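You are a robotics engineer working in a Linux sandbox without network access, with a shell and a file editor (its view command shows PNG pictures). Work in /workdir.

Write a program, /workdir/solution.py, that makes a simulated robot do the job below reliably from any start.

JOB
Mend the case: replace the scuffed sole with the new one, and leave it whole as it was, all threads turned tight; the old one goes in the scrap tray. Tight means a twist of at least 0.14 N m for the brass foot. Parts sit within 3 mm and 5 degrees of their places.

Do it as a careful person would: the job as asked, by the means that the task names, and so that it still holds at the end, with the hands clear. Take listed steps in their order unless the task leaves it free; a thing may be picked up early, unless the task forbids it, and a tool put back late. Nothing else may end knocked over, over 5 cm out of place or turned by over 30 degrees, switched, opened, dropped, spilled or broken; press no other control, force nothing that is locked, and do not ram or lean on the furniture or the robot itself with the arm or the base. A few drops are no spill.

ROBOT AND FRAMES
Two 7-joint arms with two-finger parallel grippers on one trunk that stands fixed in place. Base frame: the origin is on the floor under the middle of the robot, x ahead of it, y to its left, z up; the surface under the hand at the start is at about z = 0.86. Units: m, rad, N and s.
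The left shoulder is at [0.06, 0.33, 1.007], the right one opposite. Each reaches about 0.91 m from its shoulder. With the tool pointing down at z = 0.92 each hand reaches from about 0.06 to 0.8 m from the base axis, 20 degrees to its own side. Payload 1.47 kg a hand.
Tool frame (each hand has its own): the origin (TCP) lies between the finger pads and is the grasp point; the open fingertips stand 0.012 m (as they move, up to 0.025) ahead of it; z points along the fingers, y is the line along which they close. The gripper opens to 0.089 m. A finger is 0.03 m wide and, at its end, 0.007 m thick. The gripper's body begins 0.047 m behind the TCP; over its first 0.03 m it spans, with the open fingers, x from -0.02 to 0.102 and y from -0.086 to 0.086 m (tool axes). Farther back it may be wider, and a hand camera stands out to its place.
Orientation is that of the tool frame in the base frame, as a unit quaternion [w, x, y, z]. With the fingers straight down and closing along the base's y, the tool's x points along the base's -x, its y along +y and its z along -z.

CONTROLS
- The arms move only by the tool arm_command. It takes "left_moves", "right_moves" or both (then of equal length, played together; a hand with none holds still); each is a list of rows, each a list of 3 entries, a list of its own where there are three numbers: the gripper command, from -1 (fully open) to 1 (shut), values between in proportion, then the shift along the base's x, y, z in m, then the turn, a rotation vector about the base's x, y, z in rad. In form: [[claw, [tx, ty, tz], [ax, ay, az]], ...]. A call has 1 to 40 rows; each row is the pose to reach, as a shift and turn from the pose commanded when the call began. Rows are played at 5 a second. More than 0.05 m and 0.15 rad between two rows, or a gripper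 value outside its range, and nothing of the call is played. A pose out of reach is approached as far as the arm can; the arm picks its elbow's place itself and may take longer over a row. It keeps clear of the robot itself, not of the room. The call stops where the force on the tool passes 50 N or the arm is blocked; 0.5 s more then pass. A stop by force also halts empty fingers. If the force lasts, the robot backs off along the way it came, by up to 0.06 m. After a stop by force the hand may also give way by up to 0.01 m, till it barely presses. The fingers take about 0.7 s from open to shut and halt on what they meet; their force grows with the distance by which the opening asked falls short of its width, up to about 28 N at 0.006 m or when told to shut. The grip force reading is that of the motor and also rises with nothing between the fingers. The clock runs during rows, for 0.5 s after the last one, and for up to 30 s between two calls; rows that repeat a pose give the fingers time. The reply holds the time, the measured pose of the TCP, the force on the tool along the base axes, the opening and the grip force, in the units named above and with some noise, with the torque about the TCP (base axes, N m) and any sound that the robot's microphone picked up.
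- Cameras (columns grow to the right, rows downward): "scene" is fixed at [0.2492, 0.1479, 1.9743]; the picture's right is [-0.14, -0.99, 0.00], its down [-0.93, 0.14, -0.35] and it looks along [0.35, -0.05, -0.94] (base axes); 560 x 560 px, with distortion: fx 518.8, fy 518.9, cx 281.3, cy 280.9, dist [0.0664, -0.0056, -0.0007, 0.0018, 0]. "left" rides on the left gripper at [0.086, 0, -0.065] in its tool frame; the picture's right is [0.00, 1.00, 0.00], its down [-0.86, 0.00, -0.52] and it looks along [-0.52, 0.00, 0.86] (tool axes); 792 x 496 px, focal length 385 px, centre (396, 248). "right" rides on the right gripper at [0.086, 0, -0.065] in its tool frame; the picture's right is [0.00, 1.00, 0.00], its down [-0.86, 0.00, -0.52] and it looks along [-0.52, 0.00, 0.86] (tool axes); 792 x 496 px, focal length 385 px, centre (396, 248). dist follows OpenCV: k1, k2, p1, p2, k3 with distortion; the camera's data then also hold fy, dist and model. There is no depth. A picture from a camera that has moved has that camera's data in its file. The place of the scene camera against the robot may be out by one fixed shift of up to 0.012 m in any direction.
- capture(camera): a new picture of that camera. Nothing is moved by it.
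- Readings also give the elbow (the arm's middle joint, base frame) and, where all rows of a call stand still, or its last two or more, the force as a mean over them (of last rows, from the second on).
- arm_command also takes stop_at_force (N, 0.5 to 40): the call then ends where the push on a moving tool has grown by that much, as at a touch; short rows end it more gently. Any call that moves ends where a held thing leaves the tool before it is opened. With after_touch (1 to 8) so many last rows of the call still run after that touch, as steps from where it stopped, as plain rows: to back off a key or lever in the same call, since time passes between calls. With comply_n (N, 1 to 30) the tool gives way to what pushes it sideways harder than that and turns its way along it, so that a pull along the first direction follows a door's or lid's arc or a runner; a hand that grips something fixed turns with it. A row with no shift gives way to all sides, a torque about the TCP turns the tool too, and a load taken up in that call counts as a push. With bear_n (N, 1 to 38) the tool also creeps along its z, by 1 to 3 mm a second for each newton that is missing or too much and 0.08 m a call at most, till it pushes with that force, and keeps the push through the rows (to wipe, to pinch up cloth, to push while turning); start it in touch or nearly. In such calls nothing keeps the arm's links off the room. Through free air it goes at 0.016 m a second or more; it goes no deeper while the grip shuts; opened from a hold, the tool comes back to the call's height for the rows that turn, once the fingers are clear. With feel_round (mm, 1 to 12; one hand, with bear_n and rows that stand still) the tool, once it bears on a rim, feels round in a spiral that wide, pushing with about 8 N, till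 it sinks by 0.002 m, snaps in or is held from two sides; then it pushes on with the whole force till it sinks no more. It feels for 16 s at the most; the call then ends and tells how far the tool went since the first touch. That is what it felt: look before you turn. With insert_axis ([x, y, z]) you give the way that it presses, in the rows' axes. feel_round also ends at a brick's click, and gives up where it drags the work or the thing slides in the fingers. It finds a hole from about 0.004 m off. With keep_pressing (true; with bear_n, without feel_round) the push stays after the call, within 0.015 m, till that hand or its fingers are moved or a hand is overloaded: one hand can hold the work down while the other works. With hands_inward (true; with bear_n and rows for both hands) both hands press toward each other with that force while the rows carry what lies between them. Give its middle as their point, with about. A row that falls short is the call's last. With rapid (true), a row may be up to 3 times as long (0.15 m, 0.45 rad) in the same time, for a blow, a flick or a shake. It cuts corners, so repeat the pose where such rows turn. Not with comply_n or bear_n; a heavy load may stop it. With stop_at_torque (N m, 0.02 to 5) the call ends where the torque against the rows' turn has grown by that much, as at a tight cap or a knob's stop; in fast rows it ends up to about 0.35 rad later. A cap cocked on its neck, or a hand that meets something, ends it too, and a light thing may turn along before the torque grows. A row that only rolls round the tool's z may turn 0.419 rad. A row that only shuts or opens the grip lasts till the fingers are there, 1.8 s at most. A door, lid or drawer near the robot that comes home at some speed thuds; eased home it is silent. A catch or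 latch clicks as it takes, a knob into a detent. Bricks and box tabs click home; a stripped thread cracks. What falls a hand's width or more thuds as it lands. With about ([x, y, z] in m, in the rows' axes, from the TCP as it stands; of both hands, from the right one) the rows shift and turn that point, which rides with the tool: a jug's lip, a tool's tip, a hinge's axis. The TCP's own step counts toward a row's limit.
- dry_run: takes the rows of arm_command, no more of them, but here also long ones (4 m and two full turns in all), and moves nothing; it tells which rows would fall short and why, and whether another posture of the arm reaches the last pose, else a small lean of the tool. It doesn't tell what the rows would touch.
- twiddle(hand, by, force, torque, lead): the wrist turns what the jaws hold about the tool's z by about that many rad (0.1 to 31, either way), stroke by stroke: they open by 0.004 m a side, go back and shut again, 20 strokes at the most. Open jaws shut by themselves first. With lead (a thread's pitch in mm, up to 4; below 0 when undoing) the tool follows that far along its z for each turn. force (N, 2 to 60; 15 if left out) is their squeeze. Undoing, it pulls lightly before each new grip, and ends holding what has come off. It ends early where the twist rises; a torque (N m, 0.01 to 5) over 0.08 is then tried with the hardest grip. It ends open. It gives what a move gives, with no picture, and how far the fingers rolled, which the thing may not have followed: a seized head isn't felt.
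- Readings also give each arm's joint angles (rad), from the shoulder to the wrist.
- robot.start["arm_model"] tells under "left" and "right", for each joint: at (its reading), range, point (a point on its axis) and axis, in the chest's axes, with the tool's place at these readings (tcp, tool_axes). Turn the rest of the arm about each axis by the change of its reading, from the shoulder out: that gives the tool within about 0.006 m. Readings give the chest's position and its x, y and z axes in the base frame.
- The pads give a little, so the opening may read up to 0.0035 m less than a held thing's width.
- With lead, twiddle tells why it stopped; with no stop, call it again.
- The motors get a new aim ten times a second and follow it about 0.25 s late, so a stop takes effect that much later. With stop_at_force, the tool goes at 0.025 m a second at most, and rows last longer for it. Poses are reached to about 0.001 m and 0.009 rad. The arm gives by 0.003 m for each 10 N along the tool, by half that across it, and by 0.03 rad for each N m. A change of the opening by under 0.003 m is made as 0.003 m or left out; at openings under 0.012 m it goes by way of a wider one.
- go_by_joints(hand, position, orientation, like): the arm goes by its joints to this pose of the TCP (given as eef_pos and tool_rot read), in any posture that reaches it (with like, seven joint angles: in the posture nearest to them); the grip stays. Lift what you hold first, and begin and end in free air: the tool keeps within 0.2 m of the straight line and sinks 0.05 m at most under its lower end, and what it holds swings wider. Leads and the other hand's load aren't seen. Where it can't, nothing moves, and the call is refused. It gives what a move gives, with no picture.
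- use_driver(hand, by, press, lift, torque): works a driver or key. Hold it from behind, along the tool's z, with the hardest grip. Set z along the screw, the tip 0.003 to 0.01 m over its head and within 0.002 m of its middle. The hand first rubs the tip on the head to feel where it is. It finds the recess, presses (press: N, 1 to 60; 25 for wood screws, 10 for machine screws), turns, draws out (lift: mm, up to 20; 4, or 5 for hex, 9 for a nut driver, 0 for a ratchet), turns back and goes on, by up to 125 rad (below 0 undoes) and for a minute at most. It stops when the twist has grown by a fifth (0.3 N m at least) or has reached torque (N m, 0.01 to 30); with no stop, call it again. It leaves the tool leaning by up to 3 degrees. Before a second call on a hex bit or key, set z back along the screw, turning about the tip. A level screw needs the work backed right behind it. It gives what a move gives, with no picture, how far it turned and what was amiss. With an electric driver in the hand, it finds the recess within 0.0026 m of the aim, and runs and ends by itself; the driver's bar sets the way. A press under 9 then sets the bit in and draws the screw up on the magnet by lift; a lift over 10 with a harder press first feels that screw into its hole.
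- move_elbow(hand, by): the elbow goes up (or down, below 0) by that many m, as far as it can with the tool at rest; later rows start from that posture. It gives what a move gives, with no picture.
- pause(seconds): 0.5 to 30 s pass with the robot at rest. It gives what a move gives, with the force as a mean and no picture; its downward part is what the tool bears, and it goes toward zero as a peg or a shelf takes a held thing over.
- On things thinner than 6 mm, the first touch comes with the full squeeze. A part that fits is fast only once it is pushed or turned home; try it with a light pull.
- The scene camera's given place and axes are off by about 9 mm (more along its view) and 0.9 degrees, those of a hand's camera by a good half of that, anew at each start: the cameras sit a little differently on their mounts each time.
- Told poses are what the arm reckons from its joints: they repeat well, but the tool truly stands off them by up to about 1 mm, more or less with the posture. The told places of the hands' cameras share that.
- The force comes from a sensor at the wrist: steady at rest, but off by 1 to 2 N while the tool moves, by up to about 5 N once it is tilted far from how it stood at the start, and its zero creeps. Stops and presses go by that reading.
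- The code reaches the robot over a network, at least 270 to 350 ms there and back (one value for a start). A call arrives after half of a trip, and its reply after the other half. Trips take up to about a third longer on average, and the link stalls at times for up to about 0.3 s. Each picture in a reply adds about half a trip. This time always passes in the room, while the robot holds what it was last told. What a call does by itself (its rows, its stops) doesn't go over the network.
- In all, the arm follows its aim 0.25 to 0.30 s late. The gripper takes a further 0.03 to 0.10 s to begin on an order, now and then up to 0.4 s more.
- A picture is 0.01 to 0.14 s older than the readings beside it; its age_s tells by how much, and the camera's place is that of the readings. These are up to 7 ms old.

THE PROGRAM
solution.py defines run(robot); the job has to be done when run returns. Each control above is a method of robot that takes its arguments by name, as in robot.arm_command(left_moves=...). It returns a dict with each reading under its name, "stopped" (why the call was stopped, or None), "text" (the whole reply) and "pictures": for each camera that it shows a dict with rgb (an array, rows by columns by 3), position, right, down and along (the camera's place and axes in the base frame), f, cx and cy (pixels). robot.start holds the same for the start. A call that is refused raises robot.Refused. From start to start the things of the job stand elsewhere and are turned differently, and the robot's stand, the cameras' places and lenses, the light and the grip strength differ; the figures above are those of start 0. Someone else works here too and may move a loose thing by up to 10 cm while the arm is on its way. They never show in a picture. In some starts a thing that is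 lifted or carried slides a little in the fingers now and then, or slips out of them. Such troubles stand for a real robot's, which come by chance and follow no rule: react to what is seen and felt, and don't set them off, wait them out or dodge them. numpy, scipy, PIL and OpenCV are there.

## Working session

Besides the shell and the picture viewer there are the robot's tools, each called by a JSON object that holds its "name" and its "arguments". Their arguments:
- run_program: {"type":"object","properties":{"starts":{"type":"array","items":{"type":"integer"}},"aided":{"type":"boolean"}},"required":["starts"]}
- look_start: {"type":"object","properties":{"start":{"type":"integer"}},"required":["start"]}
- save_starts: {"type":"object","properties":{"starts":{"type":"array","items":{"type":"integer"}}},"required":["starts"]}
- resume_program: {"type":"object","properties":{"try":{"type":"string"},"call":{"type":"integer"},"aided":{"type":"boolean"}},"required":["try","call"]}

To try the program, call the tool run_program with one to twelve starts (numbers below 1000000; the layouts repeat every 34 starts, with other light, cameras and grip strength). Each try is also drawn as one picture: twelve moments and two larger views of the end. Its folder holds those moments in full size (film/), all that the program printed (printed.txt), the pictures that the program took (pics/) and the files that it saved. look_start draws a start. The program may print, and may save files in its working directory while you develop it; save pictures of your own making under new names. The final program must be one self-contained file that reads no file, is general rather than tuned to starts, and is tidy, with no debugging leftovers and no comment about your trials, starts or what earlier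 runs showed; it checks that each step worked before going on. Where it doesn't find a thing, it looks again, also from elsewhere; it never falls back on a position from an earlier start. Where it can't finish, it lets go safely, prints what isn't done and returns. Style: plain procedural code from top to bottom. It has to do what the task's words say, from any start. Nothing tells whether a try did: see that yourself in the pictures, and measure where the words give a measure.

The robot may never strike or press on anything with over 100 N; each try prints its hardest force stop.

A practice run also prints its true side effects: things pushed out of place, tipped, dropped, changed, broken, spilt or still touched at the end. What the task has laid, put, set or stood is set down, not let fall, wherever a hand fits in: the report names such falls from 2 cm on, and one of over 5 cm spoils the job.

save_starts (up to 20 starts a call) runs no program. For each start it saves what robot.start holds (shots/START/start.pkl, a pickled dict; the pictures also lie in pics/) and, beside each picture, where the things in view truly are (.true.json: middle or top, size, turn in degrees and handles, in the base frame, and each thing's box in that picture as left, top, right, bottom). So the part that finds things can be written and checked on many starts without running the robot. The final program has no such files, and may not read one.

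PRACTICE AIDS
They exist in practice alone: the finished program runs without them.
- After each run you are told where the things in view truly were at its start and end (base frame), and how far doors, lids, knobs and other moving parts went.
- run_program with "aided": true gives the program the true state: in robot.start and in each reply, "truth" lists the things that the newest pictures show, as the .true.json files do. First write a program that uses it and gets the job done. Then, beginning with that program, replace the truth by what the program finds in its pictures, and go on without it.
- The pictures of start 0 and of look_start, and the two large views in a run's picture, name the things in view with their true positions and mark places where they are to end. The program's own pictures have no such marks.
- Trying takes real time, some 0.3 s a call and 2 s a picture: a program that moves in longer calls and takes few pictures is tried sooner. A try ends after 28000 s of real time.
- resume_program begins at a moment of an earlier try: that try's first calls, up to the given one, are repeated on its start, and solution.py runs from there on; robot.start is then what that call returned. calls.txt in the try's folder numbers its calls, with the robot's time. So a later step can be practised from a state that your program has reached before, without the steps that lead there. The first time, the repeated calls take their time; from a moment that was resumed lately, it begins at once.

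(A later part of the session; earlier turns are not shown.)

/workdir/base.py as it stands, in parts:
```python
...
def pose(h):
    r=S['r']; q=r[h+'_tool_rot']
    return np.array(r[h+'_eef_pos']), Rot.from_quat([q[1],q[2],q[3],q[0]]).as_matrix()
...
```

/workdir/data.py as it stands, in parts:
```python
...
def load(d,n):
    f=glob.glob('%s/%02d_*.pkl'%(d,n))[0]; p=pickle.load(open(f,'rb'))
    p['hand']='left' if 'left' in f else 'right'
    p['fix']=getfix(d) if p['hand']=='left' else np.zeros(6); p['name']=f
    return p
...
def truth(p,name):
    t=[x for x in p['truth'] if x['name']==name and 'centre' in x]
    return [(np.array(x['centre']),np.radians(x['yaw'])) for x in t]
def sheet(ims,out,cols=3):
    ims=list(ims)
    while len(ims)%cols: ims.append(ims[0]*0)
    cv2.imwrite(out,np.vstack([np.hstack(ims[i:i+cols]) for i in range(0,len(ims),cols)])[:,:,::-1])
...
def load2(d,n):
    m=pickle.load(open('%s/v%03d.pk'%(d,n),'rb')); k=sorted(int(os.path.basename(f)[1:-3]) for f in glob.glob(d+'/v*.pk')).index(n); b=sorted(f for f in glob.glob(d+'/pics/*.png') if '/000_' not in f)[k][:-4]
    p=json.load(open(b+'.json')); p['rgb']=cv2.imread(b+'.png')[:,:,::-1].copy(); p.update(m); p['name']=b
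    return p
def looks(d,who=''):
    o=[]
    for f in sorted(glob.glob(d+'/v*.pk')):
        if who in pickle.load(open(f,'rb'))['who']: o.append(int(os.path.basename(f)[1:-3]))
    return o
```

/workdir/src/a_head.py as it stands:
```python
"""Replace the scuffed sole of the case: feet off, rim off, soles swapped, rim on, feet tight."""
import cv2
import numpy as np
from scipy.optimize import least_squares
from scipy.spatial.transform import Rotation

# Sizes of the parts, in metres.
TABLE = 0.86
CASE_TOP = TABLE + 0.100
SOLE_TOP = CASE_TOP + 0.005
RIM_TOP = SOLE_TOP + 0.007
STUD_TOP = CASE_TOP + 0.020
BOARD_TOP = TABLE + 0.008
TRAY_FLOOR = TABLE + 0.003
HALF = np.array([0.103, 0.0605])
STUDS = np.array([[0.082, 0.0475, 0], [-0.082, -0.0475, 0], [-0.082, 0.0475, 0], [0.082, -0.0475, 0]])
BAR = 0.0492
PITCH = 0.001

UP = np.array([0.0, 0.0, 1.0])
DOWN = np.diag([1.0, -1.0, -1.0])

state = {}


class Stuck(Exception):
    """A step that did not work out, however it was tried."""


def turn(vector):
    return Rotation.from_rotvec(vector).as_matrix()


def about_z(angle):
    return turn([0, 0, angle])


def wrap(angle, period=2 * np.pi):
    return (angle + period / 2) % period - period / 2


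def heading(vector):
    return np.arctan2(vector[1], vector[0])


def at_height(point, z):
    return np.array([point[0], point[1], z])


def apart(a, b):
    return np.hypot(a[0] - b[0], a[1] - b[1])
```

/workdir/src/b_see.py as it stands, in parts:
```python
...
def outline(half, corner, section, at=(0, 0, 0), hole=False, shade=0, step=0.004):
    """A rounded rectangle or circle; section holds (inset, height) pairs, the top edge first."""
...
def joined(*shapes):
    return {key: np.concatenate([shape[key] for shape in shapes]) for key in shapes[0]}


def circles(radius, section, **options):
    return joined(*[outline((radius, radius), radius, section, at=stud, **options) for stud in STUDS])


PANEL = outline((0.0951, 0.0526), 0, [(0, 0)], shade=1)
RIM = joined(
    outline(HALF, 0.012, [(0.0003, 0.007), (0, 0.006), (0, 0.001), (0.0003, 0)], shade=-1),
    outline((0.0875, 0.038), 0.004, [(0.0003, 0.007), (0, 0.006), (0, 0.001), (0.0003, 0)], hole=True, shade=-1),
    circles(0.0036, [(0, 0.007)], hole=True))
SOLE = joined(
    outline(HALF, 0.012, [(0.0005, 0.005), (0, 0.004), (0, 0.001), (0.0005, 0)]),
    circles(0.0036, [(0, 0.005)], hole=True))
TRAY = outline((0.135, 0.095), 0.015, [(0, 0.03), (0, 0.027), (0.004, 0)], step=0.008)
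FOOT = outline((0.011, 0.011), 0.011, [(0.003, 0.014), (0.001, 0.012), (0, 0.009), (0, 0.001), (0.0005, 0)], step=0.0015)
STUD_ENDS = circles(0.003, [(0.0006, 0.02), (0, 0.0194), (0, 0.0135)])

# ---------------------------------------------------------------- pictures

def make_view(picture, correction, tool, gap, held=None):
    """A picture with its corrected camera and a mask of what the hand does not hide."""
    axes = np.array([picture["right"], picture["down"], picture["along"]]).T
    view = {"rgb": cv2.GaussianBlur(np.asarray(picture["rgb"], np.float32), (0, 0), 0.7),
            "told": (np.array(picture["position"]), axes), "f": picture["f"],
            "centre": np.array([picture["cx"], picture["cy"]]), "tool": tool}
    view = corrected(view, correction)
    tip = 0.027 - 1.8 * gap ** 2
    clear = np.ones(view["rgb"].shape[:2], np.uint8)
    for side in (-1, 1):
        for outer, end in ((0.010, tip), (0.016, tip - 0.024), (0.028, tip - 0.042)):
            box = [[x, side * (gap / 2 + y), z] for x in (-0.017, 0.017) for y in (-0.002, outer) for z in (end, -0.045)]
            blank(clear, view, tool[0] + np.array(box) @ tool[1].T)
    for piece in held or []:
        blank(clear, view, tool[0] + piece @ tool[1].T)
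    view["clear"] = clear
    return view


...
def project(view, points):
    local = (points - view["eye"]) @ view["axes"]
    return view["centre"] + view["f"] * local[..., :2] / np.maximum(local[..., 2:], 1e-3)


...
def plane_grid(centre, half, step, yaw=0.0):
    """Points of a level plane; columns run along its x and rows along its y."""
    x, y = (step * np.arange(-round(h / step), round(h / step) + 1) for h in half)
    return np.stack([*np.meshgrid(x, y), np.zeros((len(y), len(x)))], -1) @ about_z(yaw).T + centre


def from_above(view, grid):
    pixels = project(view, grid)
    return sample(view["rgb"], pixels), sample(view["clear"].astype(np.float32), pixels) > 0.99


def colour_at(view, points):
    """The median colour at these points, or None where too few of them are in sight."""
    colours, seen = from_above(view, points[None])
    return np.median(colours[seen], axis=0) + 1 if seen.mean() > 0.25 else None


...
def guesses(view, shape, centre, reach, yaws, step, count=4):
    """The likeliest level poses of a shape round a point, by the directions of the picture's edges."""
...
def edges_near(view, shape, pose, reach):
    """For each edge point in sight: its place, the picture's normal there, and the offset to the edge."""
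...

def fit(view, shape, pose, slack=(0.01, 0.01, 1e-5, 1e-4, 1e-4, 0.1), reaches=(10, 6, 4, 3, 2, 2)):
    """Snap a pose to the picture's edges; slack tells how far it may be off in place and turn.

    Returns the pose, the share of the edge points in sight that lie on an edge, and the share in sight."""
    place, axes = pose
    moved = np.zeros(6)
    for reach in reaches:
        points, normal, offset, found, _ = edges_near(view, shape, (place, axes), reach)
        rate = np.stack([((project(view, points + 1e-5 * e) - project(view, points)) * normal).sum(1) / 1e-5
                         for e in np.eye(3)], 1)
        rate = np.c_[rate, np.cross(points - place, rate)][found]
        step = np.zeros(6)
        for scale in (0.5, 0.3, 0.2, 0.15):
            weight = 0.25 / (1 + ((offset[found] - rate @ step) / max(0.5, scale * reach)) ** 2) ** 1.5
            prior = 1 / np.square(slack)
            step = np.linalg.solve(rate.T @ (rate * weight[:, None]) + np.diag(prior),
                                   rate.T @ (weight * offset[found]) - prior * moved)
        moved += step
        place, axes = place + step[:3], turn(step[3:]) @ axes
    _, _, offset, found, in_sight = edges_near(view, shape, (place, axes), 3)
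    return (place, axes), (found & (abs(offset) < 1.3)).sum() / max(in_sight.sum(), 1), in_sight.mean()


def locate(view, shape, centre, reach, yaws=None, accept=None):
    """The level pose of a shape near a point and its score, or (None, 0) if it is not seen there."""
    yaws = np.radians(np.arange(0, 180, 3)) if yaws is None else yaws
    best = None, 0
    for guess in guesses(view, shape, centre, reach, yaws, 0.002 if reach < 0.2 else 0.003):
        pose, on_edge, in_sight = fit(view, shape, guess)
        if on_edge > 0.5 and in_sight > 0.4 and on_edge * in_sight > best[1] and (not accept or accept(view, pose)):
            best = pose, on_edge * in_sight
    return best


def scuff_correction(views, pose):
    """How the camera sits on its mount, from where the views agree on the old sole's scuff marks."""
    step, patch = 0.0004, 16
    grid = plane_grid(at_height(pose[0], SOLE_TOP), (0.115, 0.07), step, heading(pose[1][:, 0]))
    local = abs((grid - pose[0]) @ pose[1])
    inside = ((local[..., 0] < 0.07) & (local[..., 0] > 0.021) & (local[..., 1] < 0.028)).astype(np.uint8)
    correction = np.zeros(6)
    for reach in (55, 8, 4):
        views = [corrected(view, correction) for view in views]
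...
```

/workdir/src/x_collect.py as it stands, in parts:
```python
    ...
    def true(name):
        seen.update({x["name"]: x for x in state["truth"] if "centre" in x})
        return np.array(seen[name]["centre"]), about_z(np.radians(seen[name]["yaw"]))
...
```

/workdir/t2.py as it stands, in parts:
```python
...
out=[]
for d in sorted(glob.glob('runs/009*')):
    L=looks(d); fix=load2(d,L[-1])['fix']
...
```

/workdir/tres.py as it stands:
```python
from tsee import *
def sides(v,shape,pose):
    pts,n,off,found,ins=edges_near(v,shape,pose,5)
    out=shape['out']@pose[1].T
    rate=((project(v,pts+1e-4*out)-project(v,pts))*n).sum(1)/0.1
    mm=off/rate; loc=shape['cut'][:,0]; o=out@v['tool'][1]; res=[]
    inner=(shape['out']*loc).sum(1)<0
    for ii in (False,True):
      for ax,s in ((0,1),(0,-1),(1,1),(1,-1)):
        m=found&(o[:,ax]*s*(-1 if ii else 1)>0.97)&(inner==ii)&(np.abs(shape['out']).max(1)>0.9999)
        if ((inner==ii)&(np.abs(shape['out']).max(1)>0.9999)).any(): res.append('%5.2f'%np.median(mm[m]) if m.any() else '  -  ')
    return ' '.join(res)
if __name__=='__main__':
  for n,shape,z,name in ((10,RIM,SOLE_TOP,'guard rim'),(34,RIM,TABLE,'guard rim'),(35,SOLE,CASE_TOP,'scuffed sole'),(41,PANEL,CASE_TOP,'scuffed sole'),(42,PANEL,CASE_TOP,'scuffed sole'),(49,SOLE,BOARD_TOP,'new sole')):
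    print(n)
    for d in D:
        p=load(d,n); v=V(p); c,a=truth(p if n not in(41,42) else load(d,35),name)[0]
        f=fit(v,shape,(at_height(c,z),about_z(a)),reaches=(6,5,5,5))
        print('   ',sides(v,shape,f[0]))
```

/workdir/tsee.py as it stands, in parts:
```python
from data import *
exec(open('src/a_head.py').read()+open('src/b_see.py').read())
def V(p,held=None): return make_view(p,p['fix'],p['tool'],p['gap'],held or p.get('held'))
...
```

View /workdir/pics/a.png

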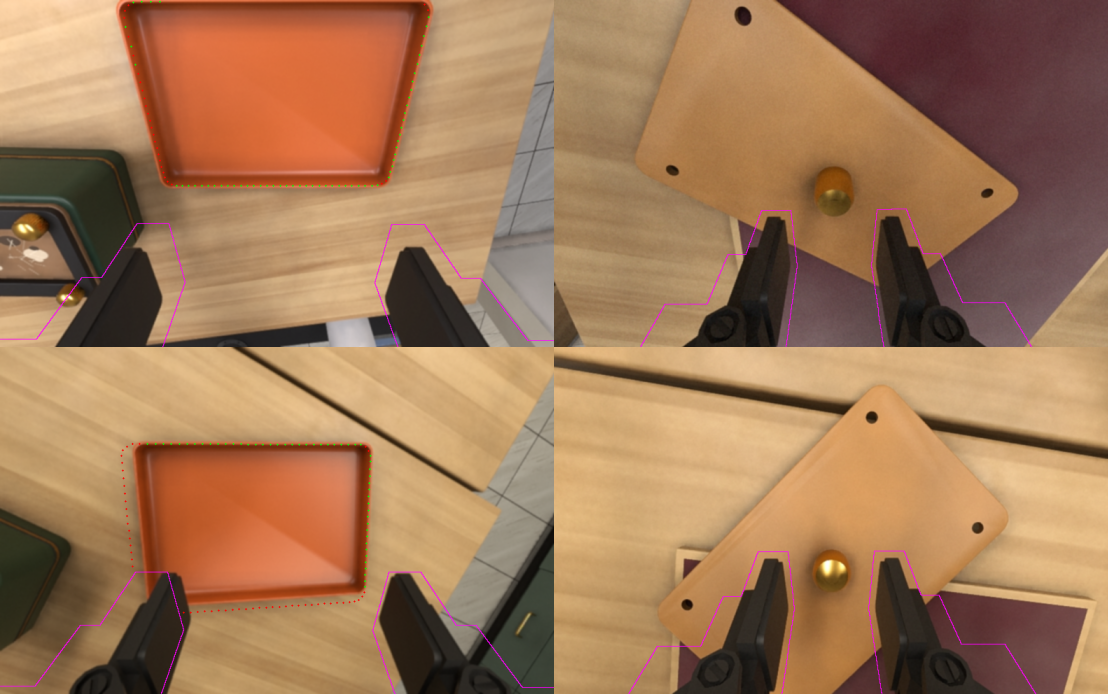

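```bash
cd /workdir && cat > t3.py <<'E'
from tres import *
# residuals by class, in mm, for a common pose per start
def classes(v,shape,pose):
    pts,n,off,found,ins=edges_near(v,shape,pose,4)
    out=shape['out']@pose[1].T
    rate=((project(v,pts+1e-4*out)-project(v,pts))*n).sum(1)/0.1
    loc=(pts-pose[0])@pose[1]; inner=(shape['out']*loc).sum(1)<0; st=np.abs(shape['out']).max(1)>0.9999
    ray=v['eye']-pts; ang=np.degrees(np.arctan2((ray*out).sum(1),ray[:,2]))
    return [(int(i),int(abs(o[1])>.5),a,m) for i,o,a,m,f,s in zip(inner,shape['out'],ang,off/rate,found,st) if f and s]
def table(R):
    R=np.array(R)
    for i in (0,1):
        for ax in (0,1):
            m=(R[:,0]==i)&(R[:,1]==ax)
            if m.any(): print('inner' if i else 'outer','xy'[ax],' '.join('%3d:%5.2f'%(a+8,np.median(R[k,3])) for a in range(-64,64,16) for k in [m&(R[:,2]>=a)&(R[:,2]<a+16)] if k.sum()>8))
if __name__=='__main__':
  R=[]
  for d in sorted(glob.glob('runs/009*')):
    L=looks(d); fix=load2(d,L[-1])['fix']; vs=[];ps=[]
    for n in L[5:-4]+L[-3:-2]:
        p=load2(d,n); p['fix']=fix; v=V(p); c,a=truth(p,'guard rim')[0]
        f=fit(v,RIM,(at_height(c,SOLE_TOP),about_z(a))); vs.append(v); ps.append([*f[0][0],heading(f[0][1][:,0])])
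    m=np.mean(ps,0); print(np.round(np.std(ps,0)*1000,2))
    for v in vs: R+=classes(v,RIM,(m[:3],about_z(m[3])))
    for n in L[-2:]:
        p=load2(d,n); v=V(p); c,a=truth(p,'new sole')[0]
        f=fit(v,SOLE,(at_height(c,BOARD_TOP),about_z(a)),slack=(.01,.01,.01,.05,.05,.1)); print(np.round(f[0][0]*1000,1),np.round(np.degrees(f[0][1][:2,2]),2),f[1])
  table(R)
E
python t3.py
```

```text
[0.07 0.13 0.   0.46]
[565.1 451.2 867.9] [-0.1   0.37] 1.0
[565.2 451.2 867.9] [0.07 0.1 ] 0.9940119760479041
[0.1  0.21 0.   0.26]
[828.8 462.5 867.3] [3.47 0.26] 0.9728260869565217
[829.2 462.1 867.5] [ 3.61 -0.09] 0.9102564102564102
outer x -56:-0.52 -40:-0.21 -24:-0.20  -8:-0.01
outer y -56:-0.45 -40:-0.48   8:-0.04
inner x   8:-0.11  24:-0.46  40:-0.64
inner y -24:-0.04  -8: 0.05  24:-0.17  40:-0.09
```

```bash
cd /workdir && python - <<'E'
s=open('src/b_see.py').read()
a=s.index('PANEL = outline'); b=s.index('FOOT = outline')
s=s[:a]+'''def eased(height, inset):
    return [(inset, height), (inset / 4, height - 0.0005), (0, height - 0.001), (0, 0.001), (inset / 2, 0)]


PANEL = outline((0.0951, 0.0526), 0, [(0, 0)], shade=1)
RIM = joined(outline(HALF, 0.012, eased(0.007, 0.0008), shade=-1),
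             outline((0.0879, 0.038), 0.004, eased(0.007, 0.0003), hole=True, shade=-1),
             circles(0.0036, [(0, 0.007)], hole=True))
SOLE = joined(outline(HALF, 0.012, eased(0.005, 0.0008)), circles(0.0036, [(0, 0.005)], hole=True))
TRAY = outline((0.1335, 0.0935), 0.012, [(0.001, 0.03), (0, 0.028), (0.004, 0)], shade=-1, step=0.008)
'''+s[b:]
a=s.index('def locate('); b=s.index('def scuff_correction')
s=s[:a]+'''def locate(view, shape, centre, reach, accept=None, yaws=np.radians(np.arange(0, 180, 3))):
    """The pose of a shape that lies about level near a point and its score, or (None, 0)."""
    best = None, 0
    for guess in guesses(view, shape, centre, reach, yaws, 0.002 if reach < 0.2 else 0.003):
        pose, on_edge, in_sight = fit(view, shape, guess, LOOSE, (14, 10, 8, 6, 4, 3, 2, 2))
        if on_edge > 0.6 and in_sight > 0.45 and on_edge * in_sight > best[1] and (not accept or accept(view, pose)):
            best = pose, on_edge * in_sight
    return best


def table_colour(view):
    """The colour of the bare table in this picture."""
    image, seen = from_above(view, plane_grid(np.array([0.55, 0.1, TABLE]), (0.25, 0.55), 0.005))
    colours = image[seen] + 1
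    woody = (colours[:, 0] > 1.2 * colours[:, 2]) & (colours[:, 0] < 1.55 * colours[:, 1]) & (colours[:, 1] > 60)
    return np.median(colours[woody], axis=0) if woody.sum() > 30 else None


def patch(pose, xs, ys, z):
    return pose[0] + np.array([[x, y, z] for x in xs for y in ys]) @ pose[1].T


def is_rim(view, pose):
    bars = colour_at(view, patch(pose, np.linspace(-0.06, 0.06, 9), (-BAR, BAR), 0.007))
    window = colour_at(view, patch(pose, np.linspace(-0.07, 0.07, 9), (-0.02, 0, 0.02), 0))
    return bars is not None and window is not None and bars[0] < 0.75 * window[0] and bars[0] < 1.5 * bars[2]


def is_sole(view, pose):
    border = colour_at(view, patch(pose, np.linspace(-0.06, 0.06, 9), (-BAR, BAR), 0.005))
    return border is not None and border[0] > 1.3 * border[2] and border[0] < 1.9 * border[1]


def is_tray(view, pose):
    wall = colour_at(view, patch(pose, np.linspace(-0.1, 0.1, 9), (-0.085, 0.085), 0.02))
    return wall is not None and wall[0] > 1.6 * wall[1]


def bare_table(views):
    """Which points of the map most pictures show as bare table."""
    votes = np.zeros(MAP.shape[:2])
    for view in views:
        image, seen = from_above(view, MAP)
        wood = table_colour(view)
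        if wood is not None:
            ratio = np.log((image + 1) / wood)
            alike = (abs(np.diff(ratio)) < [0.10, 0.17]).all(-1) & (abs(ratio.mean(-1)) < 0.55)
            votes += seen * (alike * 2 - 1)
    return cv2.medianBlur((votes > 0).astype(np.uint8), 5)


'''+s[b:]
s=s.replace('''

# ---------------------------------------------------------------- pictures''','''
# How far a fitted pose may be off, in place (m) and turn (rad).
LEVEL = (0.01, 0.01, 1e-5, 1e-4, 1e-4, 0.1)
LOOSE = (0.01, 0.01, 0.004, 0.02, 0.02, 0.1)


# ---------------------------------------------------------------- pictures''')
s=s.replace("slack=(0.01, 0.01, 1e-5, 1e-4, 1e-4, 0.1)","slack=LEVEL")
s=s.replace('''def from_above(''','''CELL = 0.005
MAP = plane_grid(np.array([0.5, 0.1, TABLE]), (0.4, 0.7), CELL)


def from_above(''')
s=s.replace("(0.028, tip - 0.042)","(0.028, tip - 0.04)")
open('src/b_see.py','w').write(s)
E
cat > tsurv.py <<'E'
from tsee import *
import sys,time
out=[]
for d in (sys.argv[1:] or sorted(glob.glob('runs/00[789]*'))):
    ps=[load(d,n) for n in (1,2,3,4)] if d<'runs/009' else [load2(d,n) for n in looks(d)[:4]]
    for p in ps: p['fix']=np.zeros(6)
    vs=[V(p) for p in ps]; T=json.load(open(glob.glob('shots/%d/pics/*scene.true.json'%(int(d.split('start')[1])%34))[0])) if 0 else None
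    row=[]; t=time.time()
    for shape,z,acc,name in ((RIM,SOLE_TOP,is_rim,'guard rim'),(SOLE,BOARD_TOP,is_sole,'new sole'),(TRAY,TABLE,is_tray,'scrap tray')):
        tr=[x for p in ps for x in truth(p,name)] if ps[0]['truth'] else []
        r=[locate(v,shape,np.array([0.58,0.12,z]),0.55,acc) for v in vs]
        row.append(' '.join('  -     ' if f is None else '%.2f/%3.0f'%(s,1000*apart(f[0],tr[0][0]) if tr else -1) for f,s in r)+' z%3.0f'%(1000*(max(r,key=lambda x:x[1])[0][0][2]-z) if any(x[0] for x in r) else -99))
    print(d[5:].ljust(12),' | '.join(row),'%.1f'%(time.time()-t))
    free=bare_table(vs); im=np.zeros(MAP.shape)
    for v in vs[::-1]:
        i,s=from_above(v,MAP); im[s]=i[s]
    im[free==0]=im[free==0]*0.5+[0,0,110]
    out.append(cv2.resize(np.ascontiguousarray(im.transpose(1,0,2)[::-1,::-1]).astype(np.uint8),None,fx=1.6,fy=1.6))
sheet(out,'pics/a.png',4)
E
python tsurv.py
```

```text
007_start13  0.74/  3 0.63/ 14   -        -      z  7 | 0.94/ 14 0.63/320 0.95/  7   -      z  6 |   -      0.83/ 16 0.70/637 0.93/  9 z -6 7.6
007_start32    -        -        -      0.79/  5 z -5 | 0.49/444   -      0.61/  8 0.67/362 z  3 |   -      0.85/  8   -      0.85/  3 z -3 7.6
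007_start4   0.67/  3   -      0.49/  2   -      z -1 | 0.70/377   -      0.92/  5   -      z -3 |   -      0.72/  3   -      0.73/  6 z  7 7.5
008_start14  0.56/  6   -      0.82/  7   -      z -3 | 0.94/  9   -      0.95/  8 0.53/219 z -5 | 0.50/  8 0.91/ 14   -      0.94/ 11 z  4 7.5
008_start22  0.67/  9 0.49/ 10 0.33/ 24 0.77/  5 z -2 | 0.95/ 11 0.86/  9 0.95/ 11 0.62/292 z -3 |   -      0.64/ 23   -      0.62/ 14 z  6 7.5
008_start30  0.64/ 12   -      0.47/  1 0.72/  6 z -1 | 0.89/  2 0.47/ 16 0.94/  3   -      z -4 |   -      0.80/  9   -      0.89/ 10 z  1 7.4
008_start4     -        -      0.83/  2   -      z  1 | 0.89/  7   -      0.90/  5 0.43/624 z -3 | 0.58/ 20 0.91/  5   -      0.73/  6 z  8 7.5
008_start7   0.55/  7   -      0.55/  4 0.60/  3 z -0 | 0.93/  5 0.56/  6 0.94/  2   -      z -2 |   -      0.91/  2   -      0.96/  2 z -0 7.2
008_start9   0.60/  9   -      0.61/  8 0.59/ 13 z  2 | 0.94/  7 0.39/668 0.98/  7 0.67/292 z -0 |   -      0.91/  2   -      0.96/  5 z -2 7.5
009_start0   0.69/  5 0.57/  6 0.81/  2   -      z  9 | 0.96/  7 0.66/ 10   -      0.99/  3 z  0 |   -      0.63/  2 0.93/  3   -      z  7 7.4
009_start32    -        -      0.79/  5 0.47/  1 z -5 | 0.94/ 11 0.50/462 0.68/389 0.92/  8 z -4 |   -      0.78/  8 0.79/  3   -      z -4 7.4
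```

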